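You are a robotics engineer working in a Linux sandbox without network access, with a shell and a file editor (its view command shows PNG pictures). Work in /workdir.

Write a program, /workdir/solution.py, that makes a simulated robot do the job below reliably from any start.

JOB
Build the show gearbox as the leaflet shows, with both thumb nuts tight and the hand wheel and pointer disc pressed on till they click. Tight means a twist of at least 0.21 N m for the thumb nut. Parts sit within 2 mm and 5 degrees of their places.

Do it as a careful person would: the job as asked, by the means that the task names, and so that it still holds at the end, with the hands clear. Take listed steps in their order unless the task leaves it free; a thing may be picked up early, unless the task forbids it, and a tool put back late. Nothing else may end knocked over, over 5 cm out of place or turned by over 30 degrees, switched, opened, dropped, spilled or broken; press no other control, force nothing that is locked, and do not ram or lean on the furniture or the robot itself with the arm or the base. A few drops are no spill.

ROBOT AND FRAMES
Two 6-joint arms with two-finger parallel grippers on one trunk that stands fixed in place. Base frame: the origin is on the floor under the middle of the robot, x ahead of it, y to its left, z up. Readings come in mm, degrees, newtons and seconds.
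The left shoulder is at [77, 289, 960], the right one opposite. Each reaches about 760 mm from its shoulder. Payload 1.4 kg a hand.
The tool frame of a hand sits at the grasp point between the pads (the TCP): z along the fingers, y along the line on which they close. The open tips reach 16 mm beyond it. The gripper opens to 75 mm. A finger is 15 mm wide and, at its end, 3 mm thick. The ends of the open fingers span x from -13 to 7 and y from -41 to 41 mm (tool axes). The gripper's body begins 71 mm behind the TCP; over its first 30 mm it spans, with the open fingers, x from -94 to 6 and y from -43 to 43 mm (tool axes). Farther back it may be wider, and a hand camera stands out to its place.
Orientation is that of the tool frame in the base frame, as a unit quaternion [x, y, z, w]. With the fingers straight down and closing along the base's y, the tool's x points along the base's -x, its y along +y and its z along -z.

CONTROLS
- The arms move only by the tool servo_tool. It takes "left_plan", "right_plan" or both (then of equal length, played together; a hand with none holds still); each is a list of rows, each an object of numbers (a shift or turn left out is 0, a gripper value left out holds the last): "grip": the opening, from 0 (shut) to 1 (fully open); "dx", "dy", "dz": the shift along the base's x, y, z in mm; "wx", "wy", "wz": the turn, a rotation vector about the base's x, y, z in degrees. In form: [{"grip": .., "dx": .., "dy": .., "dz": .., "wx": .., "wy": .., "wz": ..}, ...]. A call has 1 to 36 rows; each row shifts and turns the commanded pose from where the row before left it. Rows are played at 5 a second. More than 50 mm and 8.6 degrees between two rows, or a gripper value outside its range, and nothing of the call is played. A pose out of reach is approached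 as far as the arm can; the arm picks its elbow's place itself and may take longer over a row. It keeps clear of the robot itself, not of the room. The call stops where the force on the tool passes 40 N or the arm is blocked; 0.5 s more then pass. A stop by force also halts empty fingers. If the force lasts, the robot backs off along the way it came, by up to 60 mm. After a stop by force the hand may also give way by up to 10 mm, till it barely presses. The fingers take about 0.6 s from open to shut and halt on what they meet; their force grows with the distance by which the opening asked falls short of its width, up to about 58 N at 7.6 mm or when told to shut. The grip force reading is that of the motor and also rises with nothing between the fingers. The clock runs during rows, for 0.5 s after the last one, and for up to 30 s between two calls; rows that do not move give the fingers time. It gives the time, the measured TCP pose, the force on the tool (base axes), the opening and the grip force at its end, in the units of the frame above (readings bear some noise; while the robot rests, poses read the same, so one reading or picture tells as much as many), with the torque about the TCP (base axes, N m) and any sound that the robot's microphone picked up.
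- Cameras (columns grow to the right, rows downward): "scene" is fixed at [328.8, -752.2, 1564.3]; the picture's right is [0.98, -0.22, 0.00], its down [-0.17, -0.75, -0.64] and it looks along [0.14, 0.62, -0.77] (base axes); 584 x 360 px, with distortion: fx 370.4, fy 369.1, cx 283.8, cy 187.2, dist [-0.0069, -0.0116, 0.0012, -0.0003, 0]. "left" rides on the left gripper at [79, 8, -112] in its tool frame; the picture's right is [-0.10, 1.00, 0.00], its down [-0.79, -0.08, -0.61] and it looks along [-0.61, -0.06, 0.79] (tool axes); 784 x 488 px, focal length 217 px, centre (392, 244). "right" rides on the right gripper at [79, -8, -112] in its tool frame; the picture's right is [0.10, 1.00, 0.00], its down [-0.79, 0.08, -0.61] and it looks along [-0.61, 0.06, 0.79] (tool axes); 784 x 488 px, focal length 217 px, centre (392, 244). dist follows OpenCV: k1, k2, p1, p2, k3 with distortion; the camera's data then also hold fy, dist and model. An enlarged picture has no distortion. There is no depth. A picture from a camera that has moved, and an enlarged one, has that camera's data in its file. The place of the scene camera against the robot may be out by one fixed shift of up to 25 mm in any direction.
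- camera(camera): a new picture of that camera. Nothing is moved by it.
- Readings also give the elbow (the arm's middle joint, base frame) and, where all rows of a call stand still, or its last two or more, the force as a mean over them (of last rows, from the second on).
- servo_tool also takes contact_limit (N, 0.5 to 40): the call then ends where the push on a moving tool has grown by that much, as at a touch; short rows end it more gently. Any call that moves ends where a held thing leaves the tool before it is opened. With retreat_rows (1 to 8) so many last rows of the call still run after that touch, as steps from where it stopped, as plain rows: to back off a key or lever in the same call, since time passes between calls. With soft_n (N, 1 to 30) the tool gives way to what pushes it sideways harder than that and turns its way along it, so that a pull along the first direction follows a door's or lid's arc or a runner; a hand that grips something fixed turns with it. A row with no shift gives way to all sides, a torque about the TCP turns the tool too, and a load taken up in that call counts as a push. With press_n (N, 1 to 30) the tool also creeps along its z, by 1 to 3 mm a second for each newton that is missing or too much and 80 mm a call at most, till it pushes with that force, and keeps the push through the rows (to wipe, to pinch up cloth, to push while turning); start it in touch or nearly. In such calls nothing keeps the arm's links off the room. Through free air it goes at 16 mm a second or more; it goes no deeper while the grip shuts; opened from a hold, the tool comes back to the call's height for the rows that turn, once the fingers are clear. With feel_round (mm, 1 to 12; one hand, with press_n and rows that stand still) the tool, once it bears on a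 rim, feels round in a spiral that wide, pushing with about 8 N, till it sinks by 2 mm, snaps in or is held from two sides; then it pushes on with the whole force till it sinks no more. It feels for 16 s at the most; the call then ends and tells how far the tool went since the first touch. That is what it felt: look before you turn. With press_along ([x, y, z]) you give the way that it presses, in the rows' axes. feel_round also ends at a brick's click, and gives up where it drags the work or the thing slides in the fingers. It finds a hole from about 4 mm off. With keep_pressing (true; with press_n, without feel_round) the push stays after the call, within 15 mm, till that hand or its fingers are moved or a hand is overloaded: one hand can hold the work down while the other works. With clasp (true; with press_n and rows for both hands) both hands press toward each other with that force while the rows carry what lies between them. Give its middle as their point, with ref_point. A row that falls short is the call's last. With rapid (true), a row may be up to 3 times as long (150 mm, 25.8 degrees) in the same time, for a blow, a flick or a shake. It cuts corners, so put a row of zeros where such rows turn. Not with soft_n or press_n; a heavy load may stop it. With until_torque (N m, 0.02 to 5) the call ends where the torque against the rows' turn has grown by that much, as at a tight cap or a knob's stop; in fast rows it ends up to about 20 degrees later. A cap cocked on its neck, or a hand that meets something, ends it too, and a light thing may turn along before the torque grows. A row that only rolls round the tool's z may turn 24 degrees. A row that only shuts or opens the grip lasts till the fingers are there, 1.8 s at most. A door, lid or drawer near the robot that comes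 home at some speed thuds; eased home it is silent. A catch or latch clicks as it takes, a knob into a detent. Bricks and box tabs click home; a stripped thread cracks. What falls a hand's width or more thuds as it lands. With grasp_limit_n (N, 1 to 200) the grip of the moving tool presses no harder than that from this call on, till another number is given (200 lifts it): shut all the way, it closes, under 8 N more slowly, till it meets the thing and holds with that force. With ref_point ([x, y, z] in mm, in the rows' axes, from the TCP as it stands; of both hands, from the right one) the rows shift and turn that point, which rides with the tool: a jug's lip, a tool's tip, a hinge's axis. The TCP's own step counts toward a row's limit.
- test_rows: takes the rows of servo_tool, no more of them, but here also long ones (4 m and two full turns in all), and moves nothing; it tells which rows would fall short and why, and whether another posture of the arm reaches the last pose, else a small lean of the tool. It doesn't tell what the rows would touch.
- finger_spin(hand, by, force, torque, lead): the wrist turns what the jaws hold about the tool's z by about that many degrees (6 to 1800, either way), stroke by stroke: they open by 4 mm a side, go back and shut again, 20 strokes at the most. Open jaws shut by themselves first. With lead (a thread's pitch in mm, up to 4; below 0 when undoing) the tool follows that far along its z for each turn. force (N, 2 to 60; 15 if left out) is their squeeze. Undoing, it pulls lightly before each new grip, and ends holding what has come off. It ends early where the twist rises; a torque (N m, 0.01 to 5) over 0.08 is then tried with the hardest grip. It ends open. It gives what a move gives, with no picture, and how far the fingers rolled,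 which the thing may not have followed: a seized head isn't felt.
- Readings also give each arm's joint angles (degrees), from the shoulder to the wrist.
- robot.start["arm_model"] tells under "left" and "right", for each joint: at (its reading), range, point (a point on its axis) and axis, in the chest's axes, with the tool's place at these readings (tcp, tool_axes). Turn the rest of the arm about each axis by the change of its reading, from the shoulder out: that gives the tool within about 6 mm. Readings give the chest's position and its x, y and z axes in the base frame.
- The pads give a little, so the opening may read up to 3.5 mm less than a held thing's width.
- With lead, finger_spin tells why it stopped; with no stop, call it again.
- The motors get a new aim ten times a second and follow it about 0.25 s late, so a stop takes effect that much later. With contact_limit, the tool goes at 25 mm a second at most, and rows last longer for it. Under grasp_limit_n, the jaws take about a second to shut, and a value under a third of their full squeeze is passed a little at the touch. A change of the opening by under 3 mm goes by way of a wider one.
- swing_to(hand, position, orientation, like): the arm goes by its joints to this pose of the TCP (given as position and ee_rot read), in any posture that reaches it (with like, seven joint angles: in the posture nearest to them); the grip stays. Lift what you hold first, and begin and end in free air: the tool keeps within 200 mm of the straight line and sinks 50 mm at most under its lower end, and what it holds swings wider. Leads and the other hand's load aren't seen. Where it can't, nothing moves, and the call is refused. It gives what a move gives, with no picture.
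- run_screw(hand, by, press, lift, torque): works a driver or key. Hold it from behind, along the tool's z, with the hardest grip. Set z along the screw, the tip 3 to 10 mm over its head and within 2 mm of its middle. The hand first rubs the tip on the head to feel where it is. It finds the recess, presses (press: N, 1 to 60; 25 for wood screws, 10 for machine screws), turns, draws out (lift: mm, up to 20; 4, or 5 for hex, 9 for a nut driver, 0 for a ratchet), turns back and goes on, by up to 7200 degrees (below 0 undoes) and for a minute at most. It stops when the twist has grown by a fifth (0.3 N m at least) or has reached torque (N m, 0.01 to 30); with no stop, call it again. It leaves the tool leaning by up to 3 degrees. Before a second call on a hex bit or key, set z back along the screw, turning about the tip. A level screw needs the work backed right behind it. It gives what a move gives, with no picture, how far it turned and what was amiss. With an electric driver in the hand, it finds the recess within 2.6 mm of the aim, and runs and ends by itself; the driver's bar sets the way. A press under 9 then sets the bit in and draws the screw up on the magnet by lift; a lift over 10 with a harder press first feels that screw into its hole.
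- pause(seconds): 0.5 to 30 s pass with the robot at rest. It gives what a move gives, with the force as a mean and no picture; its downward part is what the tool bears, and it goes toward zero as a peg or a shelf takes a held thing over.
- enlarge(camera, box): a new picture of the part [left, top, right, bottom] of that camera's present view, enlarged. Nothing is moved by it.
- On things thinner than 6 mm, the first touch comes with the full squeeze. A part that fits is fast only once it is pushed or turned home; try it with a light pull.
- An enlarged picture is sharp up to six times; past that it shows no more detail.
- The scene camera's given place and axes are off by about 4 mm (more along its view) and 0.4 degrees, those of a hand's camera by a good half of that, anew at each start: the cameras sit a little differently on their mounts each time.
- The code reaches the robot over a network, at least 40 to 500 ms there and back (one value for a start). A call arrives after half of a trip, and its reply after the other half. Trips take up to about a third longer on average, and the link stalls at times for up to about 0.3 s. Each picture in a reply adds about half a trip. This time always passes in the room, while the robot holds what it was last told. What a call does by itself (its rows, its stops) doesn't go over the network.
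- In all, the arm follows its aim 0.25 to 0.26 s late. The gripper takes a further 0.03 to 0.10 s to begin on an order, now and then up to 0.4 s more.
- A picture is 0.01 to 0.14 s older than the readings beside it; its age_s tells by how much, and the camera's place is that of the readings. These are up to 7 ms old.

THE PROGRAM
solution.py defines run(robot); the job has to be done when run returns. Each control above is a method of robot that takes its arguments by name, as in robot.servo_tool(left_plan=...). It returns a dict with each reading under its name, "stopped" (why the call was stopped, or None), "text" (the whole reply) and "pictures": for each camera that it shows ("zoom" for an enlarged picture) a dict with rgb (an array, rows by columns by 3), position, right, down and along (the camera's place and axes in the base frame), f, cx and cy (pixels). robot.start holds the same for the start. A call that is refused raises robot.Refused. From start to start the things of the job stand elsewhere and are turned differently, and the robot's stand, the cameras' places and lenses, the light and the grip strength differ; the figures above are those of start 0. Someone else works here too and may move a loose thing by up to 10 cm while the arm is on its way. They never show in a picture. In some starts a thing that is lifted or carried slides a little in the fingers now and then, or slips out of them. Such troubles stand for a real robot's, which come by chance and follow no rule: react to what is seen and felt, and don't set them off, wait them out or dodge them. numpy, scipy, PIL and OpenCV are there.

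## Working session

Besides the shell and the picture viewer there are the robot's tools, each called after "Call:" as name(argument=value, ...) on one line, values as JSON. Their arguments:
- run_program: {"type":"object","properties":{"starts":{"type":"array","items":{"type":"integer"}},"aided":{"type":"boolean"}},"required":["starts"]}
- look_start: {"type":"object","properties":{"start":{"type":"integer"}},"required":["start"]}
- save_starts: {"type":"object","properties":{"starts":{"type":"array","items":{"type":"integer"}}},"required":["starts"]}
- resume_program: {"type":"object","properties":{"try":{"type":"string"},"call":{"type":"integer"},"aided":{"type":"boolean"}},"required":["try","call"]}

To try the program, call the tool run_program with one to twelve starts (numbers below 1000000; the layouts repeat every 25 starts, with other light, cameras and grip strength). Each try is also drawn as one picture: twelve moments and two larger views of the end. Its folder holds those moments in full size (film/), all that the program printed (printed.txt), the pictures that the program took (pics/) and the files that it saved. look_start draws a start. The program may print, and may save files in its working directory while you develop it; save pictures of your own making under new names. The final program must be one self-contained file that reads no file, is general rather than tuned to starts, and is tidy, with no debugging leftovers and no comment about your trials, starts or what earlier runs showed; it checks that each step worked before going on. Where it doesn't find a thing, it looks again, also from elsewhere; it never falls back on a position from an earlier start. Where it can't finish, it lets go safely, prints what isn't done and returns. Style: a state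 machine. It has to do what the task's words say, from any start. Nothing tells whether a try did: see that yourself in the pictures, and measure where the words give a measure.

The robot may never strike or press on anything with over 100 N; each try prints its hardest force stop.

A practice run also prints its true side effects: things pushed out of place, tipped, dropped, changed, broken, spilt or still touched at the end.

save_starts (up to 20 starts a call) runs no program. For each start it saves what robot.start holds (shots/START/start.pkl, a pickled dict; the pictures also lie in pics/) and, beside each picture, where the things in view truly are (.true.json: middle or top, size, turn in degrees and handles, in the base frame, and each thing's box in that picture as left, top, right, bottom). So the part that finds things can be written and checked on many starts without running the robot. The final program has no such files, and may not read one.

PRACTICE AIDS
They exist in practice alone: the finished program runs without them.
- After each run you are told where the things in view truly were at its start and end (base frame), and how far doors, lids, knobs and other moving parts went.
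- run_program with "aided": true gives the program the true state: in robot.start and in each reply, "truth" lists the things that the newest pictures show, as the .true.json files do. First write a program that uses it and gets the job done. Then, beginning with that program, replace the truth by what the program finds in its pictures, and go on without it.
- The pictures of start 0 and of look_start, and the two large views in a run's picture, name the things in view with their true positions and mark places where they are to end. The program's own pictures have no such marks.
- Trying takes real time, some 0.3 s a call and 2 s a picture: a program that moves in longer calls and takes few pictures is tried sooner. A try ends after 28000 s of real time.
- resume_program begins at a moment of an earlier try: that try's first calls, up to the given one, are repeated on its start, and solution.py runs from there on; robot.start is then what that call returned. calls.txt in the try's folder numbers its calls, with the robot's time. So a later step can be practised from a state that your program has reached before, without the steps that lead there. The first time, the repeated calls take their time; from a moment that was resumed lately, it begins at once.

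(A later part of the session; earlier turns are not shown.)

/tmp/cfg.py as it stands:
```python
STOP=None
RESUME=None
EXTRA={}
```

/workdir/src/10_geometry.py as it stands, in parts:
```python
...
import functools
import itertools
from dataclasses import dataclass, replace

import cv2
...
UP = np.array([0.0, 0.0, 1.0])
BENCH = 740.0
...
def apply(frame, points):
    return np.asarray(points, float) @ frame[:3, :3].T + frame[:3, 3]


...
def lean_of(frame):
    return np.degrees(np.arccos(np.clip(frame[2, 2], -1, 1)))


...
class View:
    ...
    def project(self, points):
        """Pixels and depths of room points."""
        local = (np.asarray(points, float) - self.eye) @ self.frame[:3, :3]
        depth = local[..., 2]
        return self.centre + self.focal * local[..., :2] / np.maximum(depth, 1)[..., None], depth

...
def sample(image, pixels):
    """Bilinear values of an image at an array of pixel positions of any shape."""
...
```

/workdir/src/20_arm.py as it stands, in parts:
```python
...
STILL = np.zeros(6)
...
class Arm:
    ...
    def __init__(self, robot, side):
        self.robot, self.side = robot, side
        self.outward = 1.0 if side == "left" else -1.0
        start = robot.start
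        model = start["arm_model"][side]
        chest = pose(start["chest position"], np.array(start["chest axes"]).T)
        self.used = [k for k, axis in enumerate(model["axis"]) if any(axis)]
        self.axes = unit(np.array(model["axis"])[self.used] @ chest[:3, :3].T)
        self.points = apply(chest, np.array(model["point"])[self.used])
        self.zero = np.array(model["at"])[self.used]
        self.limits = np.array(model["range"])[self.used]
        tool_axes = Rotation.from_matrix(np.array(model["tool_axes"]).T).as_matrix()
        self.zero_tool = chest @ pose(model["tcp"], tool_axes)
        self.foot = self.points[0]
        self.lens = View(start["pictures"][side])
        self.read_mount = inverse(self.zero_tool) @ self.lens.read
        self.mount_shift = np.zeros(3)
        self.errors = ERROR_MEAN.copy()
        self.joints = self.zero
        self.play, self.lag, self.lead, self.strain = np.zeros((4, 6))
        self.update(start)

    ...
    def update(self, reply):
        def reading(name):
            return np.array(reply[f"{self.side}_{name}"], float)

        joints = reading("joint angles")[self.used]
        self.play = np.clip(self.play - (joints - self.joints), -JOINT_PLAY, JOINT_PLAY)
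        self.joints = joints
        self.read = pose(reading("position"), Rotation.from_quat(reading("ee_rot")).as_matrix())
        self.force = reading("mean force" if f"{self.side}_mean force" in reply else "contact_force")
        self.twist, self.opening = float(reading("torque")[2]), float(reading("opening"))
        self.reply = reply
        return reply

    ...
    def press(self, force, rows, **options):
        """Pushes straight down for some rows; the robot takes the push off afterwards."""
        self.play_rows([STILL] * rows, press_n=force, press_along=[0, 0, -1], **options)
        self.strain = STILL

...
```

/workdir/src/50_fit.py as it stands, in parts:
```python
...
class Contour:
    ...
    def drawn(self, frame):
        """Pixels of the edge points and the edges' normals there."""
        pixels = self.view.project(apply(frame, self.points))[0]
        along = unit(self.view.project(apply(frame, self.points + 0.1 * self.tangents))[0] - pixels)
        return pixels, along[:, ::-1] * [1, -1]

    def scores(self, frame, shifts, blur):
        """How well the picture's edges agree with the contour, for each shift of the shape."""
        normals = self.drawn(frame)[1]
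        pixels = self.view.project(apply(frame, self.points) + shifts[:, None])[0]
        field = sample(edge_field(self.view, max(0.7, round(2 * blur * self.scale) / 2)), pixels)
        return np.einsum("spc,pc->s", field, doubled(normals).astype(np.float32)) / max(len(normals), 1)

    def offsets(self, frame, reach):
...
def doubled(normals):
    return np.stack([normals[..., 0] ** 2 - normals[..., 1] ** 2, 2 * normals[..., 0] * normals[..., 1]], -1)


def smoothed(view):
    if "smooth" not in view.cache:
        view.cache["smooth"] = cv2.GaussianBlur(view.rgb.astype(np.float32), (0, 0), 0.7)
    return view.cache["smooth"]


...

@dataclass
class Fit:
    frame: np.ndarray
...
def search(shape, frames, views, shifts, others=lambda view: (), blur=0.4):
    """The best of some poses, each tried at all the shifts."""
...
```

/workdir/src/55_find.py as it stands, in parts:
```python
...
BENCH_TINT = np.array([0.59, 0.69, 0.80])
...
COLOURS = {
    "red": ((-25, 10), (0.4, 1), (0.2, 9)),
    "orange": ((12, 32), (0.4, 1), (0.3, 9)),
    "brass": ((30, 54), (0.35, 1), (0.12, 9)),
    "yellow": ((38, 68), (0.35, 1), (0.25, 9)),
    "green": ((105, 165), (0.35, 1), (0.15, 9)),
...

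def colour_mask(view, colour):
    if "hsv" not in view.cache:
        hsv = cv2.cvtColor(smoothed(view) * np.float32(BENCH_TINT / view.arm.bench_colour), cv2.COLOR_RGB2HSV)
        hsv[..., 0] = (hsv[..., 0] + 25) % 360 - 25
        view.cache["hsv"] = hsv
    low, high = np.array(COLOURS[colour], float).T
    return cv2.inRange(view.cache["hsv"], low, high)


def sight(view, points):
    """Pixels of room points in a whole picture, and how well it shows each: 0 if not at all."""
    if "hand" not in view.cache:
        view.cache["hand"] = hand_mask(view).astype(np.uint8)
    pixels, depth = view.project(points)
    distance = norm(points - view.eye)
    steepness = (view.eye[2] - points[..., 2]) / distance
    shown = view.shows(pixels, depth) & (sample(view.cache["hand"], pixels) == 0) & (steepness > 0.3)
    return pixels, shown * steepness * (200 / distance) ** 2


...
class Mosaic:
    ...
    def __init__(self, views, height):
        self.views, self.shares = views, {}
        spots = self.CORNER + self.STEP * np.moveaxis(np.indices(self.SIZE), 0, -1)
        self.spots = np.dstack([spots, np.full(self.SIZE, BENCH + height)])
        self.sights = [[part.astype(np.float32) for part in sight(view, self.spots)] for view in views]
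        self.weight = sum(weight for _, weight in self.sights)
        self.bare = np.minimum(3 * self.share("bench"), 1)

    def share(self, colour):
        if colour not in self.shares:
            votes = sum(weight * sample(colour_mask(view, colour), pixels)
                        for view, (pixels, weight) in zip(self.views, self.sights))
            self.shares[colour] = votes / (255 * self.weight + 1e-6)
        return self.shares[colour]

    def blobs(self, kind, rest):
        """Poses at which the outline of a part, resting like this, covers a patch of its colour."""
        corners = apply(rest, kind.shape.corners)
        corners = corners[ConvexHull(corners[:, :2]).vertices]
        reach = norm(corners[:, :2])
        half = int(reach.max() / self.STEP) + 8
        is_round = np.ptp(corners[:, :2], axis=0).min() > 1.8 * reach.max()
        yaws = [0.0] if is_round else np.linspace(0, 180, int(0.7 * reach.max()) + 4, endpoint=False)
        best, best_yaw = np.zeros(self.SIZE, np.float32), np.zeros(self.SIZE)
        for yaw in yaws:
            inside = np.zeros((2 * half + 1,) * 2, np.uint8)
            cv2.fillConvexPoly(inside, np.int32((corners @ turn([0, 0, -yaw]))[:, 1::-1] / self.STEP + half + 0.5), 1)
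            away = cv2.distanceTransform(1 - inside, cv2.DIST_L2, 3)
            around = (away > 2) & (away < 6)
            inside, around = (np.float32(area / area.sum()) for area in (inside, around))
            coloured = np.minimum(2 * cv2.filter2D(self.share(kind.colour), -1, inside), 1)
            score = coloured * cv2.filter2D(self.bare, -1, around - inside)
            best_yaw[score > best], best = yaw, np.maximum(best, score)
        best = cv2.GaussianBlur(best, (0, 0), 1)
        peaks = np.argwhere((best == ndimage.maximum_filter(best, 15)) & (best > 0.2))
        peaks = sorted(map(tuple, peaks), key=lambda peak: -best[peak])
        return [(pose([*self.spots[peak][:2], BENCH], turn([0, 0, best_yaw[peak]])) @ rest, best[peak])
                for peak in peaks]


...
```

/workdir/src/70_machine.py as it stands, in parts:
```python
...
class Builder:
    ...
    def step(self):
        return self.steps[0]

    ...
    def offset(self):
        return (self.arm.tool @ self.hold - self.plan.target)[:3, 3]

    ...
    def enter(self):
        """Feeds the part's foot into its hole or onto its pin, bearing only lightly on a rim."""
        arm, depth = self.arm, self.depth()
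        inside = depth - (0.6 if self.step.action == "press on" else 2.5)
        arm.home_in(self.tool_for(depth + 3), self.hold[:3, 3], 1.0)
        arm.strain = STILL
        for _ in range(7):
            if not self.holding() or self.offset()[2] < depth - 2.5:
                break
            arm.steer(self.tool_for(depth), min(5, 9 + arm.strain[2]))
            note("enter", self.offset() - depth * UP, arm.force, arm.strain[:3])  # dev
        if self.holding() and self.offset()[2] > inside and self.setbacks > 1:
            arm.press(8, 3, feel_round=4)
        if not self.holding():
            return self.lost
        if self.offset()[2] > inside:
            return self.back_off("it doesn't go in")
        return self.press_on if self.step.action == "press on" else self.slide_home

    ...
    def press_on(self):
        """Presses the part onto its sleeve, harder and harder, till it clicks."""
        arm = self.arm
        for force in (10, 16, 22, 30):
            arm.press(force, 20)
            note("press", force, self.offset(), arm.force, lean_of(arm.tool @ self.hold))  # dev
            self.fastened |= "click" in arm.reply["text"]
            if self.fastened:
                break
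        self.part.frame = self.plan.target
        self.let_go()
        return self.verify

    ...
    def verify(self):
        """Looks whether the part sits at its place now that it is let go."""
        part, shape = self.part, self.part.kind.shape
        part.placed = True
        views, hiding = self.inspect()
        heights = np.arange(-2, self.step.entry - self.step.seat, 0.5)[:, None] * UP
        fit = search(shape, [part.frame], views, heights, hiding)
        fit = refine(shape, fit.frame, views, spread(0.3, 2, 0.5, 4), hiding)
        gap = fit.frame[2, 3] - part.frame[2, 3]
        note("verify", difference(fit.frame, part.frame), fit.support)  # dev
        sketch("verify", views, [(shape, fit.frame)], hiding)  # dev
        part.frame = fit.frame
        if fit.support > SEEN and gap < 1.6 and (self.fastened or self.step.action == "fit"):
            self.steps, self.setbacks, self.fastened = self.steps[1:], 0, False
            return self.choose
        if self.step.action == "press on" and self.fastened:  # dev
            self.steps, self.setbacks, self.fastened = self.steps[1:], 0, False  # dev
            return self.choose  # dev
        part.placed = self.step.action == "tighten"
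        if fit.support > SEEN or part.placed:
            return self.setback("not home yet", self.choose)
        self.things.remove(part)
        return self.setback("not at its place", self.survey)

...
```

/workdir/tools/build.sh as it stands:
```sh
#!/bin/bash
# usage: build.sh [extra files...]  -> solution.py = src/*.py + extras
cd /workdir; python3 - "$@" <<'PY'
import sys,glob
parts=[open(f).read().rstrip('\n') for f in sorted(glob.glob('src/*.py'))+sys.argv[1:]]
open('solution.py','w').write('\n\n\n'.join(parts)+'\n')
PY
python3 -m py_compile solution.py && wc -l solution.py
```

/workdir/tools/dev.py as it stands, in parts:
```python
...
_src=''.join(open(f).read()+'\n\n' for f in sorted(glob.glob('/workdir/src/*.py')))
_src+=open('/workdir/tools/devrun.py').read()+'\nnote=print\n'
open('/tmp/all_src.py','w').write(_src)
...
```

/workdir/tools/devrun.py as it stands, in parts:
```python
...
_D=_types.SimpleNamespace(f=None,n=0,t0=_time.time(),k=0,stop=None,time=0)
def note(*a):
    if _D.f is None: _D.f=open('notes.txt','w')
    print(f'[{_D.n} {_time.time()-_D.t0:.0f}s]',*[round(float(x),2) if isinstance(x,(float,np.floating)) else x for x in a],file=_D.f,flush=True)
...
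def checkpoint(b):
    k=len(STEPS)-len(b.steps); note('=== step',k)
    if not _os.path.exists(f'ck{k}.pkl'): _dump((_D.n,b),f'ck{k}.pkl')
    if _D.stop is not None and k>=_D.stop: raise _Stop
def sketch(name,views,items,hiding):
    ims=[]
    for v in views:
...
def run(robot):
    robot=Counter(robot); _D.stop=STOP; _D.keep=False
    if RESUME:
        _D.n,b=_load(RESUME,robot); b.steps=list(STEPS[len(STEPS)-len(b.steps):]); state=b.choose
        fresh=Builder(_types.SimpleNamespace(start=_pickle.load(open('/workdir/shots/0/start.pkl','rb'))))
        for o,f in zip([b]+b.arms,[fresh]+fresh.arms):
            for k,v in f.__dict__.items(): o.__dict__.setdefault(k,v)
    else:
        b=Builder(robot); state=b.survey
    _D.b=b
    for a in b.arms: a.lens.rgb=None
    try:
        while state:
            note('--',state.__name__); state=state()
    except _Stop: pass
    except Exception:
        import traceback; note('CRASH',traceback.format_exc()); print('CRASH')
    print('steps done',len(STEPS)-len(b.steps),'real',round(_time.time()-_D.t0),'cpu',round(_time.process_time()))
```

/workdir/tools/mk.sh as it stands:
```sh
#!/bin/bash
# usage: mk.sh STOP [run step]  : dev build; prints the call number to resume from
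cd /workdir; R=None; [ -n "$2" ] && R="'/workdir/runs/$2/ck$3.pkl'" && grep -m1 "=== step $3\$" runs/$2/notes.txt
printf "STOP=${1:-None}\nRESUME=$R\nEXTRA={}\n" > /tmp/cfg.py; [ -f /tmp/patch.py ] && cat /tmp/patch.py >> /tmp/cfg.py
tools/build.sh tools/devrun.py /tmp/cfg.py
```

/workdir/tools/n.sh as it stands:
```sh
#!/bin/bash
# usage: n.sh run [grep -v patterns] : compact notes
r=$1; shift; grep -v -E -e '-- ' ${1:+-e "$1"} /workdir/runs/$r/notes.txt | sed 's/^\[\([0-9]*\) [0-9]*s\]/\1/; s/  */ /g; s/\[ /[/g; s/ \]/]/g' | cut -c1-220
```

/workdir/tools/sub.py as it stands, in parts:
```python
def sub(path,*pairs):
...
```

```bash
cd /workdir && cat tools/sub.py && grep -n "cache\b" src/*.py | grep -v "^src/50" ; cat > /tmp/e.py <<'E'
exec(open('/workdir/tools/sub.py').read())
sub('src/50_fit.py',
('''        normals = self.drawn(frame)[1]
        pixels = self.view.project(apply(frame, self.points) + shifts[:, None])[0]
        field = sample(edge_field(self.view, max(0.7, round(2 * blur * self.scale) / 2)), pixels)
        return np.einsum("spc,pc->s", field, doubled(normals).astype(np.float32)) / max(len(normals), 1)
''','''        points, wanted = apply(frame, self.points), np.float32(doubled(self.drawn(frame)[1])).ravel()
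        field = edge_field(self.view, max(0.7, round(2 * blur * self.scale) / 2))
        seen = np.concatenate([sample(field, self.view.project(points + some[:, None])[0])
                               for some in np.array_split(shifts, len(shifts) // 100 + 1)])
        return (seen.reshape(len(shifts), -1) @ wanted - 128 * wanted.sum()) / (127 * len(points))
'''),
(('def smoothed(view):','@dataclass\nclass Fit'),'''@functools.lru_cache(8)
def smoothed(view):
    return cv2.GaussianBlur(view.rgb.astype(np.float32), (0, 0), 0.7)


def edge_field(view, blur):
    """Per pixel, the edge normal with its angle doubled, as bytes about 128: long on an edge, else short."""
    if blur not in view.cache:
        soft = cv2.GaussianBlur(view.rgb.astype(np.float32), (0, 0), blur)
        across, down = (cv2.Sobel(soft, -1, 1 - k, k, scale=1 / 8) for k in (0, 1))
        xx, yy, xy = (np.einsum("ijc,ijc->ij", a, b) for a, b in ((across, across), (down, down), (across, down)))
        field = np.dstack([xx - yy, 2 * xy]) / (xx + yy + np.float32(12 / np.hypot(blur, 1)) ** 2)[..., None]
        view.cache[blur] = np.uint8(128.5 + 127 * field)
    return view.cache[blur]


'''))
sub('src/55_find.py',
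(('def colour_mask(view, colour):','def sight('),'''def colour_masks(view):
    hsv = cv2.cvtColor(smoothed(view) * np.float32(BENCH_TINT / view.arm.bench_colour), cv2.COLOR_RGB2HSV)
    hsv[..., 0] = (hsv[..., 0] + 25) % 360 - 25
    return {colour: cv2.inRange(hsv, *np.array(ranges, float).T) for colour, ranges in COLOURS.items()}


'''),
(('        self.views, self.shares = views, {}','    def blobs('),'''        spots = self.CORNER + self.STEP * np.moveaxis(np.indices(self.SIZE), 0, -1)
        self.views, self.spots = views, np.dstack([spots, np.full(self.SIZE, BENCH + height)])
        self.weight, votes = np.zeros(self.SIZE, np.float32), dict.fromkeys(COLOURS, 0)
        for view in views:
            pixels, weight = map(np.float32, sight(view, self.spots))
            self.weight += weight
            for colour, mask in colour_masks(view).items():
                votes[colour] += weight * sample(mask, pixels)
        self.shares = {colour: votes[colour] / (255 * self.weight + 1e-6) for colour in COLOURS}
        self.bare = np.minimum(3 * self.shares["bench"], 1)

'''),
('self.share(kind.colour)','self.shares[kind.colour]'))
sub('src/20_arm.py',
('''        self.joints = self.zero
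''','''        self.joints, self.clicked = self.zero, False
'''),
('''        self.reply = reply
''','''        self.clicked |= bool(re.search("heard:.*(snap|click)", reply["text"]))
        self.reply = reply  # dev
'''))
sub('src/10_geometry.py',('import itertools\n','import itertools\nimport re\n'))
sub('src/70_machine.py',
(('        for force in (10, 16, 22, 30):','        self.part.frame = self.plan.target'),'''        for force in (12, 20, 30):
            arm.press(force, 15)
            note("press", force, self.offset(), arm.force, lean_of(arm.tool @ self.hold))  # dev
            if arm.clicked:
                break
        self.fastened = True
'''),
('''        arm.strain = STILL
        for _ in range(7):''','''        arm.strain, arm.clicked = STILL, False
        for _ in range(7):'''),
('''        if self.step.action == "press on" and self.fastened:  # dev''','''        if self.step.action == "press on" and self.arm.clicked:  # dev'''))
sub('tools/devrun.py',
('''    if _D.stop is not None and k>=_D.stop: raise _Stop
''','''    if _D.stop is not None and k>=_D.stop: raise _Stop
    if EXTRA.get('skip') and b.steps and b.steps[0].action=='tighten': b.steps=b.steps[1:]
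'''),
('''            note('--',state.__name__); state=state()
''','''            note('--',state.__name__); state=state()
            if _time.time()-_D.t0>EXTRA.get('limit',9000): note('TIME UP'); break
'''),
("""'cpu',round(_time.process_time()))""","""'cpu',round(_time.process_time()),'MB',__import__('resource').getrusage(0).ru_maxrss//1024)"""))
E
python /tmp/e.py && grep -n "edge_directions\|colour_mask(" src/*.py; OMP_NUM_THREADS=1 python /tmp/m.py; sed -n '578,600p' runs/018_start2/calls.txt | cut -c1-150; sed -n '711p' runs/018_start2/calls.txt | cut -c1-100
```

```text
def sub(path,*pairs):
    path='/workdir/'+path; s=open(path).read()
    for a,b in pairs:
        if isinstance(a,tuple):
            i=s.index(a[0]); j=s.index(a[1],i) if a[1] else len(s); s=s[:i]+b+s[j:]
        else:
            assert a in s,a; s=s.replace(a,b)
    open(path,'w').write(s)
src/10_geometry.py:119:        self.cache = {}
src/55_find.py:43:    if "hsv" not in view.cache:
src/55_find.py:46:        view.cache["hsv"] = hsv
src/55_find.py:48:    return cv2.inRange(view.cache["hsv"], low, high)
src/55_find.py:53:    if "hand" not in view.cache:
src/55_find.py:54:        view.cache["hand"] = hand_mask(view).astype(np.uint8)
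src/55_find.py:58:    shown = view.shows(pixels, depth) & (sample(view.cache["hand"], pixels) == 0) & (steepness > 0.3)
RSS import 93 peak 96
RSS load 119 peak 118
RSS calibrate_by_spots 13.5s 213 peak 263
RSS Mosaic.__init__ 0.8s 220 peak 263
RSS find 15.3s 258 peak 263
RSS calibrate_by_things 2.0s 258 peak 263
RSS Mosaic.__init__ 1.0s 269 peak 273
RSS find 9.5s 269 peak 273
RSS Mosaic.__init__ 0.9s 273 peak 277
RSS find 6.9s 255 peak 277
RSS calibrate_by_things 4.1s 255 peak 277
RSS Mosaic.__init__ 0.9s 279 peak 281
RSS clutter_heights 0.0s 279 peak 281
True
RSS Mosaic.__init__ 0.9s 258 peak 281
RSS find_strays 0.0s 263 peak 281
RSS end 263 peak 281
[]
[ 0.68 -0.34 -0.21 -3.84 -0.5   4.66  0.04  0.01  0.22  0.46 -2.9   0.81 -0.06  0.35 -0.29 -0.    0.17 -0.19 -0.14]
{'hand': 382592, 0.7: 765184, 1.0: 765184}
578 883.8 s enlarge
579 888.7 s servo_tool
580 890.2 s servo_tool
581 891.2 s servo_tool
582 892.2 s servo_tool
583 893.2 s servo_tool
584 894.4 s servo_tool
585 898.4 s servo_tool
586 899.8 s servo_tool
587 901.0 s servo_tool
588 905.0 s servo_tool
589 906.2 s servo_tool
590 911.8 s servo_tool
591 912.7 s servo_tool
592 915.0 s servo_tool
593 919.0 s servo_tool
594 920.2 s servo_tool
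595 925.0 s servo_tool
596 925.9 s servo_tool
597 927.2 s servo_tool
598 931.2 s servo_tool
599 932.2 s servo_tool
600 933.4 s servo_tool
711 1153.4 s enlarge
```

```bash
cd /workdir && echo "EXTRA={'skip':1,'limit':2700}" > /tmp/patch.py && tools/mk.sh && rm -rf runs/018_start{0,1,3,4,5,7,9}
```

```text
1902 solution.py
```

Call:
run_program(starts=[0,1,3,4,5,6,7,8,9,10])

```text
start 0: the program ran to its end; ended at 1034 s after 731 calls; force stops 0; side effects: none; picture: runs/019_start0/film.png
truly, at the start (base frame, mm): steel shaft middle [525.0, 181.0, 774.0], turned -100.0 degrees; steel shaft middle [518.0, 142.0, 774.0], turned -100.0 degrees; steel shaft middle [511.0, 103.0, 774.0], turned -100.0 degrees; steel shaft middle [503.0, 63.0, 774.0], turned -100.0 degrees; input pinion middle [602.0, 95.0, 772.0], turned 93.0 degrees; double gear middle [603.0, -136.0, 752.0], turned 166.0 degrees; double gear middle [402.0, 268.0, 752.0], turned -122.0 degrees; output gear middle [344.0, -463.0, 759.0], turned -119.0 degrees; short spacer middle [606.0, -10.0, 746.0], turned -148.0 degrees; short spacer middle [701.0, 115.0, 746.0], turned 83.0 degrees; long spacer middle [402.0, 75.0, 752.0], turned 120.0 degrees; bridge plate middle [299.0, -217.0, 755.0], turned -100.0 degrees; pillar middle [469.0, -304.0, 759.0], turned 117.0 degrees; flanged bush middle [351.0, -47.0, 747.0], turned 76.0 degrees; pillar middle [482.0, -426.0, 759.0], turned 78.0 degrees; flanged bush middle [496.0, -371.0, 747.0], turned 105.0 degrees
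truly, at the end (base frame, mm): steel shaft middle [455.0, -120.0, 774.0], turned -132.0 degrees; steel shaft middle [455.0, -200.0, 774.0], turned -136.0 degrees; steel shaft middle [455.0, -160.0, 774.0], turned -124.0 degrees; input pinion middle [455.0, -80.0, 788.0], turned 61.0 degrees; double gear middle [455.0, -120.0, 768.0], turned -153.0 degrees; double gear middle [455.0, -160.0, 781.0], turned -159.0 degrees; output gear middle [455.0, -200.0, 800.0], turned -70.0 degrees; short spacer middle [455.0, -160.0, 762.0], turned -175.0 degrees; short spacer middle [455.0, -120.0, 787.0], turned 98.0 degrees; long spacer middle [455.0, -200.0, 769.0], turned 88.0 degrees; bridge plate middle [455.0, -140.0, 797.0], turned -90.0 degrees; pillar middle [455.0, -248.0, 775.0], turned -165.0 degrees; flanged bush middle [455.0, -80.0, 801.0], turned 61.0 degrees; pillar middle [455.0, -32.0, 775.0], turned 124.0 degrees; flanged bush middle [455.0, -200.0, 801.0], turned 143.0 degrees; thumb nut middle [455.0, -32.0, 815.0], turned -30.0 degrees
shaft: it doesn't go in
long spacer: not where it was
bush: not home yet
The gearbox is built.
steps done 22 real 1696 cpu 106 MB 294

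start 1: the program ran to its end; ended at 815 s after 629 calls; force stops 0; side effects: none; picture: runs/019_start1/film.png
truly, at the start (base frame, mm): steel shaft middle [422.0, 103.0, 774.0], turned -108.0 degrees; steel shaft middle [410.0, 65.0, 774.0], turned -108.0 degrees; steel shaft middle [398.0, 27.0, 774.0], turned -108.0 degrees; steel shaft middle [385.0, -11.0, 774.0], turned -108.0 degrees; input pinion middle [273.0, 223.0, 772.0], turned 102.0 degrees; double gear middle [326.0, -588.0, 752.0], turned -56.0 degrees; double gear middle [437.0, 211.0, 752.0], turned -113.0 degrees; output gear middle [520.0, -562.0, 759.0], turned 93.0 degrees; short spacer middle [306.0, 26.0, 746.0], turned 174.0 degrees; short spacer middle [282.0, -35.0, 746.0], turned -89.0 degrees; long spacer middle [249.0, -232.0, 752.0], turned 40.0 degrees; bridge plate middle [315.0, -190.0, 755.0], turned -90.0 degrees; pillar middle [370.0, -79.0, 759.0], turned 27.0 degrees; flanged bush middle [273.0, -351.0, 747.0], turned -135.0 degrees; pillar middle [361.0, -402.0, 759.0], turned -22.0 degrees; flanged bush middle [539.0, -126.0, 747.0], turned 59.0 degrees
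truly, at the end (base frame, mm): steel shaft middle [456.0, -210.0, 774.0], turned -133.0 degrees; steel shaft middle [455.0, -170.0, 774.0], turned -134.0 degrees; input pinion middle [455.0, -130.0, 788.0], turned 68.0 degrees; double gear middle [455.0, -170.0, 768.0], turned 83.0 degrees; double gear middle [456.0, -210.0, 781.0], turned -160.0 degrees; output gear middle [456.0, -250.0, 800.0], turned 135.0 degrees; short spacer middle [455.0, -170.0, 787.0], turned 128.0 degrees; long spacer middle [456.0, -250.0, 768.0], turned 7.0 degrees; bridge plate middle [456.0, -190.0, 797.0], turned -90.0 degrees; pillar middle [455.0, -298.0, 775.0], turned -74.0 degrees; flanged bush middle [456.0, -250.0, 801.0], turned -91.0 degrees; pillar middle [455.0, -82.0, 775.0], turned 24.0 degrees; flanged bush middle [455.0, -130.0, 801.0], turned 72.0 degrees; thumb nut middle [455.0, -82.0, 815.0], turned 123.0 degrees; thumb nut middle [455.0, -298.0, 815.0], turned 161.0 degrees; hand wheel middle [455.0, -130.0, 830.0], turned -105.0 degrees
bush: it doesn't go in
The gearbox is built.
steps done 22 real 1414 cpu 92 MB 297

start 3: the program ran to its end; ended at 1216 s after 740 calls; force stops 0; side effects: none; picture: runs/019_start3/film.png
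truly, at the start (base frame, mm): steel shaft middle [553.0, 260.0, 774.0], turned -90.0 degrees; steel shaft middle [553.0, 220.0, 774.0], turned -90.0 degrees; steel shaft middle [553.0, 180.0, 774.0], turned -90.0 degrees; steel shaft middle [554.0, 140.0, 774.0], turned -90.0 degrees; input pinion middle [595.0, 328.0, 772.0], turned -9.0 degrees; double gear middle [410.0, -409.0, 752.0], turned 97.0 degrees; double gear middle [413.0, 297.0, 752.0], turned 115.0 degrees; output gear middle [314.0, -418.0, 759.0], turned -147.0 degrees; short spacer middle [371.0, 227.0, 746.0], turned -60.0 degrees; short spacer middle [490.0, 208.0, 746.0], turned 67.0 degrees; long spacer middle [314.0, 123.0, 752.0], turned 5.0 degrees; bridge plate middle [308.0, -61.0, 755.0], turned -83.0 degrees; pillar middle [304.0, -301.0, 759.0], turned -125.0 degrees; flanged bush middle [603.0, -219.0, 747.0], turned -179.0 degrees; pillar middle [569.0, 18.0, 759.0], turned 42.0 degrees; flanged bush middle [393.0, -275.0, 747.0], turned 83.0 degrees
truly, at the end (base frame, mm): steel shaft middle [455.0, -60.0, 774.0], turned -120.0 degrees; steel shaft middle [455.0, -20.0, 774.0], turned -120.0 degrees; input pinion middle [455.0, 20.0, 788.0], turned -48.0 degrees; double gear middle [455.0, -20.0, 768.0], turned -163.0 degrees; double gear middle [455.0, -59.0, 781.0], turned 85.0 degrees; output gear middle [455.0, -99.0, 800.0], turned -112.0 degrees; short spacer middle [455.0, -60.0, 762.0], turned -90.0 degrees; short spacer middle [455.0, -20.0, 787.0], turned 52.0 degrees; long spacer middle [455.0, -99.0, 768.0], turned -26.0 degrees; bridge plate middle [455.0, -39.0, 797.0], turned -90.0 degrees; pillar middle [455.0, -148.0, 775.0], turned -40.0 degrees; flanged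 bush middle [455.0, -99.0, 801.0], turned -161.0 degrees; pillar middle [455.0, 68.0, 775.0], turned 55.0 degrees; flanged bush middle [455.0, 20.0, 801.0], turned 126.0 degrees; thumb nut middle [455.0, 68.0, 815.0], turned -96.0 degrees; thumb nut middle [455.0, -148.0, 815.0], turned -105.0 degrees
pillar: not gripped
pillar: not gripped
The gearbox is built.
steps done 22 real 1734 cpu 136 MB 297

start 4: the program ran to its end; ended at 1034 s after 659 calls; force stops 1, the hardest at 40 N; side effects: none; picture: runs/019_start4/film.png
truly, at the start (base frame, mm): steel shaft middle [657.0, 108.0, 774.0], turned -119.0 degrees; steel shaft middle [638.0, 73.0, 774.0], turned -119.0 degrees; steel shaft middle [619.0, 38.0, 774.0], turned -119.0 degrees; steel shaft middle [599.0, 3.0, 774.0], turned -119.0 degrees; input pinion middle [503.0, 264.0, 772.0], turned -81.0 degrees; double gear middle [324.0, -531.0, 752.0], turned 138.0 degrees; double gear middle [464.0, 165.0, 752.0], turned -4.0 degrees; output gear middle [530.0, -358.0, 759.0], turned -104.0 degrees; short spacer middle [317.0, 154.0, 746.0], turned 67.0 degrees; short spacer middle [490.0, 100.0, 746.0], turned 94.0 degrees; long spacer middle [653.0, -143.0, 752.0], turned -96.0 degrees; bridge plate middle [292.0, -88.0, 755.0], turned -95.0 degrees; pillar middle [294.0, -377.0, 759.0], turned -46.0 degrees; flanged bush middle [311.0, -325.0, 747.0], turned -149.0 degrees; pillar middle [322.0, -249.0, 759.0], turned 159.0 degrees; flanged bush middle [377.0, -139.0, 747.0], turned -12.0 degrees
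truly, at the end (base frame, mm): steel shaft middle [455.0, -120.0, 774.0], turned -150.0 degrees; steel shaft middle [456.0, -200.0, 774.0], turned -128.0 degrees; steel shaft middle [455.0, -160.0, 774.0], turned -134.0 degrees; input pinion middle [455.0, -80.0, 788.0], turned -128.0 degrees; double gear middle [455.0, -120.0, 768.0], turned -88.0 degrees; double gear middle [456.0, -160.0, 781.0], turned -37.0 degrees; output gear middle [456.0, -200.0, 800.0], turned -100.0 degrees; short spacer middle [455.0, -120.0, 787.0], turned 79.0 degrees; long spacer middle [456.0, -200.0, 768.0], turned -99.0 degrees; bridge plate middle [455.0, -140.0, 797.0], turned -90.0 degrees; pillar middle [455.0, -32.0, 775.0], turned 10.0 degrees; flanged bush middle [456.0, -200.0, 801.0], turned -149.0 degrees; pillar middle [455.0, -248.0, 775.0], turned -127.0 degrees; flanged bush middle [455.0, -80.0, 801.0], turned 3.0 degrees; thumb nut middle [455.0, -248.0, 815.0], turned 74.0 degrees; thumb nut middle [455.0, -32.0, 815.0], turned 45.0 degrees
yellow double gear: it doesn't go in
The gearbox is built.
steps done 22 real 1624 cpu 94 MB 293

start 5: the program ran to its end; ended at 889 s after 611 calls; force stops 0; side effects: none; picture: runs/019_start5/film.png
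truly, at the start (base frame, mm): steel shaft middle [514.0, 78.0, 774.0], turned -62.0 degrees; steel shaft middle [533.0, 42.0, 774.0], turned -62.0 degrees; steel shaft middle [552.0, 7.0, 774.0], turned -62.0 degrees; steel shaft middle [570.0, -28.0, 774.0], turned -62.0 degrees; input pinion middle [204.0, -184.0, 772.0], turned 89.0 degrees; double gear middle [411.0, -377.0, 752.0], turned -146.0 degrees; double gear middle [433.0, 122.0, 752.0], turned -139.0 degrees; output gear middle [248.0, -551.0, 759.0], turned -29.0 degrees; short spacer middle [306.0, 12.0, 746.0], turned 20.0 degrees; short spacer middle [278.0, -50.0, 746.0], turned -15.0 degrees; long spacer middle [516.0, 184.0, 752.0], turned -23.0 degrees; bridge plate middle [273.0, -211.0, 755.0], turned -93.0 degrees; pillar middle [406.0, -18.0, 759.0], turned 61.0 degrees; flanged bush middle [281.0, -461.0, 747.0], turned 90.0 degrees; pillar middle [229.0, -39.0, 759.0], turned 22.0 degrees; flanged bush middle [475.0, -471.0, 747.0], turned -161.0 degrees
truly, at the end (base frame, mm): steel shaft middle [405.0, -250.0, 774.0], turned -103.0 degrees; steel shaft middle [405.0, -210.0, 774.0], turned -76.0 degrees; steel shaft middle [405.0, -170.0, 774.0], turned -90.0 degrees; steel shaft middle [405.0, -130.0, 774.0], turned -57.0 degrees; input pinion middle [406.0, -130.0, 788.0], turned 21.0 degrees; double gear middle [405.0, -170.0, 768.0], turned -45.0 degrees; double gear middle [405.0, -210.0, 781.0], turned -165.0 degrees; output gear middle [405.0, -251.0, 800.0], turned 34.0 degrees; short spacer middle [405.0, -210.0, 762.0], turned 3.0 degrees; long spacer middle [405.0, -250.0, 768.0], turned -38.0 degrees; bridge plate middle [405.0, -190.0, 797.0], turned -90.0 degrees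; pillar middle [405.0, -298.0, 775.0], turned -56.0 degrees; flanged bush middle [405.0, -130.0, 801.0], turned 153.0 degrees; pillar middle [405.0, -82.0, 775.0], turned -20.0 degrees; flanged bush middle [405.0, -250.0, 801.0], turned -132.0 degrees; thumb nut middle [405.0, -82.0, 815.0], turned 72.0 degrees
The gearbox is built.
steps done 22 real 1484 cpu 101 MB 298

start 6: the program ran to its end; ended at 1589 s after 1028 calls; force stops 0; side effects: none; picture: runs/019_start6/film.png
truly, at the start (base frame, mm): steel shaft middle [507.0, 193.0, 774.0], turned -72.0 degrees; steel shaft middle [520.0, 155.0, 774.0], turned -72.0 degrees; steel shaft middle [532.0, 117.0, 774.0], turned -72.0 degrees; steel shaft middle [544.0, 79.0, 774.0], turned -72.0 degrees; input pinion middle [367.0, 83.0, 772.0], turned 107.0 degrees; double gear middle [371.0, -476.0, 752.0], turned -46.0 degrees; double gear middle [377.0, 294.0, 752.0], turned -1.0 degrees; output gear middle [627.0, -316.0, 759.0], turned -100.0 degrees; short spacer middle [346.0, 156.0, 746.0], turned 142.0 degrees; short spacer middle [452.0, 146.0, 746.0], turned 151.0 degrees; long spacer middle [601.0, -90.0, 752.0], turned 147.0 degrees; bridge plate middle [357.0, -87.0, 755.0], turned -102.0 degrees; pillar middle [431.0, -168.0, 759.0], turned -77.0 degrees; flanged bush middle [404.0, -404.0, 747.0], turned 78.0 degrees; pillar middle [656.0, -114.0, 759.0], turned 66.0 degrees; flanged bush middle [551.0, -405.0, 747.0], turned 15.0 degrees
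truly, at the end (base frame, mm): steel shaft middle [505.0, -70.0, 774.0], turned -104.0 degrees; steel shaft middle [505.0, -110.0, 774.0], turned -103.0 degrees; input pinion middle [505.0, -30.0, 788.0], turned 91.0 degrees; double gear middle [505.0, -70.0, 768.0], turned 70.0 degrees; double gear middle [506.0, -110.0, 781.0], turned -33.0 degrees; output gear middle [505.0, -151.0, 800.0], turned -85.0 degrees; short spacer middle [505.0, -110.0, 762.0], turned 111.0 degrees; short spacer middle [505.0, -70.0, 787.0], turned 137.0 degrees; long spacer middle [505.0, -150.0, 768.0], turned 144.0 degrees; bridge plate middle [505.0, -90.0, 797.0], turned -90.0 degrees; pillar middle [505.0, 18.0, 775.0], turned -75.0 degrees; flanged bush middle [505.0, -30.0, 801.0], turned 106.0 degrees; pillar middle [505.0, -198.0, 775.0], turned 114.0 degrees; flanged bush middle [505.0, -150.0, 801.0], turned 35.0 degrees; thumb nut middle [663.0, -24.0, 747.0], turned -134.0 degrees; thumb nut middle [505.0, 18.0, 815.0], turned -27.0 degrees
shaft: it doesn't go in
bush: not home yet
bush: not home yet
thumb nut: no grasp reaches it
thumb nut: no grasp reaches it
thumb nut: no grasp reaches it
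thumb nut: no grasp reaches it
thumb nut: no grasp reaches it
thumb nut: no grasp reaches it
thumb nut: no grasp reaches it
thumb nut: no grasp reaches it
thumb nut: no grasp reaches it
Not done: fit the thumb nut, tighten the thumb nut, press on the hand wheel, press on the pointer disc.
steps done 18 real 2196 cpu 223 MB 298

start 7: the program ran to its end; ended at 1970 s after 1189 calls; force stops 0; side effects: gb bush0 on the floor; picture: runs/019_start7/film.png
truly, at the start (base frame, mm): steel shaft middle [535.0, 289.0, 774.0], turned -96.0 degrees; steel shaft middle [531.0, 249.0, 774.0], turned -96.0 degrees; steel shaft middle [527.0, 209.0, 774.0], turned -96.0 degrees; steel shaft middle [523.0, 169.0, 774.0], turned -96.0 degrees; input pinion middle [346.0, 195.0, 772.0], turned 78.0 degrees; double gear middle [352.0, -198.0, 752.0], turned -172.0 degrees; double gear middle [376.0, 281.0, 752.0], turned 86.0 degrees; output gear middle [305.0, -314.0, 759.0], turned 95.0 degrees; short spacer middle [427.0, 113.0, 746.0], turned -84.0 degrees; short spacer middle [420.0, 358.0, 746.0], turned 63.0 degrees; long spacer middle [414.0, 174.0, 752.0], turned -22.0 degrees; bridge plate middle [363.0, -13.0, 755.0], turned -87.0 degrees; pillar middle [412.0, -315.0, 759.0], turned 166.0 degrees; flanged bush middle [256.0, -155.0, 747.0], turned 144.0 degrees; pillar middle [571.0, -258.0, 759.0], turned -65.0 degrees; flanged bush middle [319.0, -428.0, 747.0], turned 86.0 degrees
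truly, at the end (base frame, mm): steel shaft middle [455.0, -60.0, 774.0], turned -134.0 degrees; steel shaft middle [455.0, -20.0, 774.0], turned -120.0 degrees; input pinion middle [455.0, 20.0, 788.0], turned 47.0 degrees; double gear middle [455.0, -20.0, 768.0], turned -111.0 degrees; double gear middle [455.0, -60.0, 781.0], turned 42.0 degrees; output gear middle [455.0, -100.0, 800.0], turned 81.0 degrees; short spacer middle [455.0, -20.0, 787.0], turned 19.0 degrees; long spacer middle [455.0, -100.0, 768.0], turned -39.0 degrees; bridge plate middle [455.0, -40.0, 797.0], turned -90.0 degrees; pillar middle [455.0, 68.0, 775.0], turned -140.0 degrees; flanged bush middle [159.0, 476.0, 7.0], turned 127.0 degrees; pillar middle [455.0, -148.0, 775.0], turned 20.0 degrees; flanged bush middle [455.0, 20.0, 801.0], turned 167.0 degrees; thumb nut middle [613.0, 302.0, 747.0], turned -168.0 degrees; thumb nut middle [542.0, 95.0, 747.0], turned -54.0 degrees; hand wheel middle [491.0, -394.0, 760.0], turned -33.0 degrees
bush: not home yet
bush: not where it was
bush: not home yet
bush: not home yet
bush: not home yet
bush: not home yet
bush: not home yet
bush: not home yet
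bush: no grasp reaches it
bush: no grasp reaches it
bush: no grasp reaches it
bush: no grasp reaches it
bush: no grasp reaches it
bush: no grasp reaches it
bush: no grasp reaches it
bush: not found
steps done 15 real 2715 cpu 190 MB 300

start 8: the program ran to its end; ended at 832 s after 628 calls; force stops 0; side effects: none; picture: runs/019_start8/film.png
truly, at the start (base frame, mm): steel shaft middle [530.0, 280.0, 774.0], turned -90.0 degrees; steel shaft middle [530.0, 240.0, 774.0], turned -90.0 degrees; steel shaft middle [530.0, 200.0, 774.0], turned -90.0 degrees; steel shaft middle [530.0, 160.0, 774.0], turned -90.0 degrees; input pinion middle [337.0, 301.0, 772.0], turned -2.0 degrees; double gear middle [396.0, -378.0, 752.0], turned -122.0 degrees; double gear middle [597.0, 117.0, 752.0], turned 3.0 degrees; output gear middle [302.0, -354.0, 759.0], turned -106.0 degrees; short spacer middle [569.0, 58.0, 746.0], turned 62.0 degrees; short spacer middle [381.0, 330.0, 746.0], turned 56.0 degrees; long spacer middle [570.0, -6.0, 752.0], turned 71.0 degrees; bridge plate middle [349.0, 49.0, 755.0], turned -102.0 degrees; pillar middle [617.0, -142.0, 759.0], turned -109.0 degrees; flanged bush middle [425.0, -289.0, 747.0], turned -116.0 degrees; pillar middle [565.0, -197.0, 759.0], turned 162.0 degrees; flanged bush middle [590.0, -87.0, 747.0], turned -44.0 degrees
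truly, at the end (base frame, mm): steel shaft middle [455.0, -60.0, 774.0], turned -138.0 degrees; steel shaft middle [455.0, -20.0, 774.0], turned -123.0 degrees; input pinion middle [455.0, 20.0, 788.0], turned -33.0 degrees; double gear middle [455.0, -20.0, 768.0], turned -34.0 degrees; double gear middle [455.0, -60.0, 781.0], turned -36.0 degrees; output gear middle [455.0, -100.0, 800.0], turned -66.0 degrees; short spacer middle [455.0, -20.0, 787.0], turned -4.0 degrees; long spacer middle [455.0, -100.0, 768.0], turned 55.0 degrees; bridge plate middle [455.0, -40.0, 797.0], turned -90.0 degrees; pillar middle [455.0, -148.0, 775.0], turned -48.0 degrees; flanged bush middle [455.0, -100.0, 801.0], turned -91.0 degrees; pillar middle [455.0, 68.0, 775.0], turned -167.0 degrees; flanged bush middle [455.0, 20.0, 801.0], turned -61.0 degrees; thumb nut middle [455.0, -148.0, 815.0], turned -174.0 degrees; thumb nut middle [455.0, 68.0, 815.0], turned 151.0 degrees; hand wheel middle [455.0, 20.0, 830.0], turned 133.0 degrees
shaft: it doesn't go in
The gearbox is built.
steps done 22 real 1420 cpu 93 MB 292

start 9: the program ran to its end; ended at 1014 s after 660 calls; force stops 0; side effects: none; picture: runs/019_start9/film.png
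truly, at the start (base frame, mm): steel shaft middle [505.0, 94.0, 774.0], turned -106.0 degrees; steel shaft middle [494.0, 55.0, 774.0], turned -106.0 degrees; steel shaft middle [483.0, 17.0, 774.0], turned -106.0 degrees; steel shaft middle [472.0, -22.0, 774.0], turned -106.0 degrees; input pinion middle [644.0, -120.0, 772.0], turned 80.0 degrees; double gear middle [561.0, -316.0, 752.0], turned -15.0 degrees; double gear middle [665.0, 15.0, 752.0], turned 17.0 degrees; output gear middle [514.0, -456.0, 759.0], turned 33.0 degrees; short spacer middle [567.0, 80.0, 746.0], turned 32.0 degrees; short spacer middle [266.0, 42.0, 746.0], turned 161.0 degrees; long spacer middle [387.0, 160.0, 752.0], turned -143.0 degrees; bridge plate middle [362.0, -214.0, 755.0], turned -91.0 degrees; pillar middle [310.0, -431.0, 759.0], turned -65.0 degrees; flanged bush middle [284.0, -206.0, 747.0], turned 5.0 degrees; pillar middle [571.0, -541.0, 759.0], turned 24.0 degrees; flanged bush middle [645.0, -258.0, 747.0], turned 89.0 degrees
truly, at the end (base frame, mm): steel shaft middle [455.0, -210.0, 774.0], turned -134.0 degrees; steel shaft middle [455.0, -170.0, 774.0], turned -121.0 degrees; input pinion middle [455.0, -130.0, 788.0], turned 81.0 degrees; double gear middle [455.0, -170.0, 768.0], turned 61.0 degrees; double gear middle [455.0, -210.0, 781.0], turned 2.0 degrees; output gear middle [456.0, -250.0, 800.0], turned 34.0 degrees; short spacer middle [455.0, -170.0, 787.0], turned 18.0 degrees; long spacer middle [455.0, -250.0, 768.0], turned 163.0 degrees; bridge plate middle [455.0, -190.0, 797.0], turned -90.0 degrees; pillar middle [455.0, -82.0, 775.0], turned -8.0 degrees; flanged bush middle [456.0, -250.0, 801.0], turned -47.0 degrees; pillar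 middle [455.0, -298.0, 775.0], turned 130.0 degrees; flanged bush middle [455.0, -130.0, 801.0], turned 118.0 degrees; thumb nut middle [455.0, -82.0, 815.0], turned 81.0 degrees; thumb nut middle [455.0, -298.0, 815.0], turned 135.0 degrees; hand wheel middle [455.0, -130.0, 830.0], turned -14.0 degrees
bush: not where it was
The gearbox is built.
steps done 22 real 1573 cpu 110 MB 297

start 10: the program ran to its end; ended at 1311 s after 813 calls; force stops 0; side effects: none; picture: runs/019_start10/film.png
truly, at the start (base frame, mm): steel shaft middle [574.0, 248.0, 774.0], turned -100.0 degrees; steel shaft middle [567.0, 208.0, 774.0], turned -100.0 degrees; steel shaft middle [560.0, 169.0, 774.0], turned -100.0 degrees; steel shaft middle [552.0, 130.0, 774.0], turned -100.0 degrees; input pinion middle [336.0, 141.0, 772.0], turned -113.0 degrees; double gear middle [457.0, -456.0, 752.0], turned -180.0 degrees; double gear middle [302.0, 276.0, 752.0], turned 115.0 degrees; output gear middle [556.0, -249.0, 759.0], turned 0.0 degrees; short spacer middle [524.0, 317.0, 746.0], turned 170.0 degrees; short spacer middle [579.0, -12.0, 746.0], turned -93.0 degrees; long spacer middle [374.0, 3.0, 752.0], turned -163.0 degrees; bridge plate middle [334.0, -151.0, 755.0], turned -100.0 degrees; pillar middle [304.0, -308.0, 759.0], turned 147.0 degrees; flanged bush middle [587.0, -79.0, 747.0], turned 117.0 degrees; pillar middle [370.0, -376.0, 759.0], turned 141.0 degrees; flanged bush middle [283.0, -378.0, 747.0], turned 162.0 degrees
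truly, at the end (base frame, mm): steel shaft middle [455.0, -110.0, 774.0], turned -137.0 degrees; steel shaft middle [455.0, -70.0, 774.0], turned -133.0 degrees; input pinion middle [455.0, -30.0, 788.0], turned -130.0 degrees; double gear middle [455.0, -70.0, 768.0], turned -87.0 degrees; double gear middle [455.0, -110.0, 781.0], turned 114.0 degrees; output gear middle [455.0, -150.0, 800.0], turned 8.0 degrees; short spacer middle [455.0, -70.0, 787.0], turned 141.0 degrees; long spacer middle [455.0, -150.0, 769.0], turned 175.0 degrees; bridge plate middle [455.0, -90.0, 797.0], turned -90.0 degrees; pillar middle [454.0, -198.0, 775.0], turned -127.0 degrees; flanged bush middle [455.0, -150.0, 801.0], turned 100.0 degrees; pillar middle [455.0, 18.0, 775.0], turned -158.0 degrees; flanged bush middle [455.0, -30.0, 801.0], turned -122.0 degrees; thumb nut middle [455.0, -198.0, 815.0], turned 113.0 degrees; thumb nut middle [455.0, 18.0, 815.0], turned 53.0 degrees; hand wheel middle [455.0, -30.0, 830.0], turned -105.0 degrees
short spacer: it doesn't go in
pillar: not gripped
pillar: not gripped
thumb nut: not gripped
The gearbox is built.
steps done 22 real 1795 cpu 157 MB 294
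```

```bash
cd /workdir
cat > tools/w.sh <<'E'
#!/bin/bash
# usage: w.sh run from to [exclude] : notes between two call numbers
/workdir/tools/n.sh $1 "${4:-candidate}" | awk -v a=$2 -v b=$3 '$1>=a && $1<=b' | cut -c1-${W:-170}
E
chmod +x tools/w.sh; for s in 0 1 3 4 5 6 7 8 9 10; do echo "== $s"; tools/n.sh 019_start$s | grep -E "SETBACK|!|CRASH|RELAY" | uniq -f1 | cut -c1-130; done
```

```text
== 0
110 SETBACK shaft it doesn't go in
216 SETBACK long spacer not where it was
598 SETBACK bush not home yet
698 ! servo_tool heard: snap
== 1
509 SETBACK bush it doesn't go in
596 ! servo_tool heard: snap
== 3
403 ! servo_tool right hand out of reach, approached as far as the arm can: row 2 (row 2: the arm would meet the robot's body; sho
405 SETBACK pillar not gripped
462 ! servo_tool right hand out of reach, approached as far as the arm can: row 1 (row 1: the arm would meet the robot's body; sho
464 SETBACK pillar not gripped
708 ! servo_tool heard: snap
== 4
185 ! servo_tool STOP stopped in row 2 (left hand): the force on the tool passed its limit at 40 N (the readings are from after th
348 SETBACK yellow double gear it doesn't go in
627 ! servo_tool heard: snap
== 5
579 ! servo_tool heard: snap
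== 6
145 SETBACK shaft it doesn't go in
512 SETBACK bush not home yet
627 SETBACK thumb nut no grasp reaches it
== 7
499 SETBACK bush not home yet
500 ! servo_tool STOP stopped in row 4 (right hand): the held thing left the tool; the commanded pose is now the measured one
503 SETBACK bush not where it was
594 SETBACK bush not home yet
788 SETBACK bush no grasp reaches it
790 ! servo_tool heard: thud, thud
839 SETBACK bush no grasp reaches it
1139 SETBACK bush not found
== 8
110 SETBACK shaft it doesn't go in
595 ! servo_tool heard: snap
== 9
482 SETBACK bush not where it was
626 ! servo_tool heard: snap
== 10
204 SETBACK short spacer it doesn't go in
401 ! servo_tool right hand out of reach, approached as far as the arm can: row 1 (row 1: the arm would meet the robot's body; sho
403 SETBACK pillar not gripped
486 ! servo_tool right hand out of reach, approached as far as the arm can: row 1 (row 1: the arm would meet the robot's body; sho
488 SETBACK pillar not gripped
649 SETBACK thumb nut not gripped
780 ! servo_tool heard: snap
```

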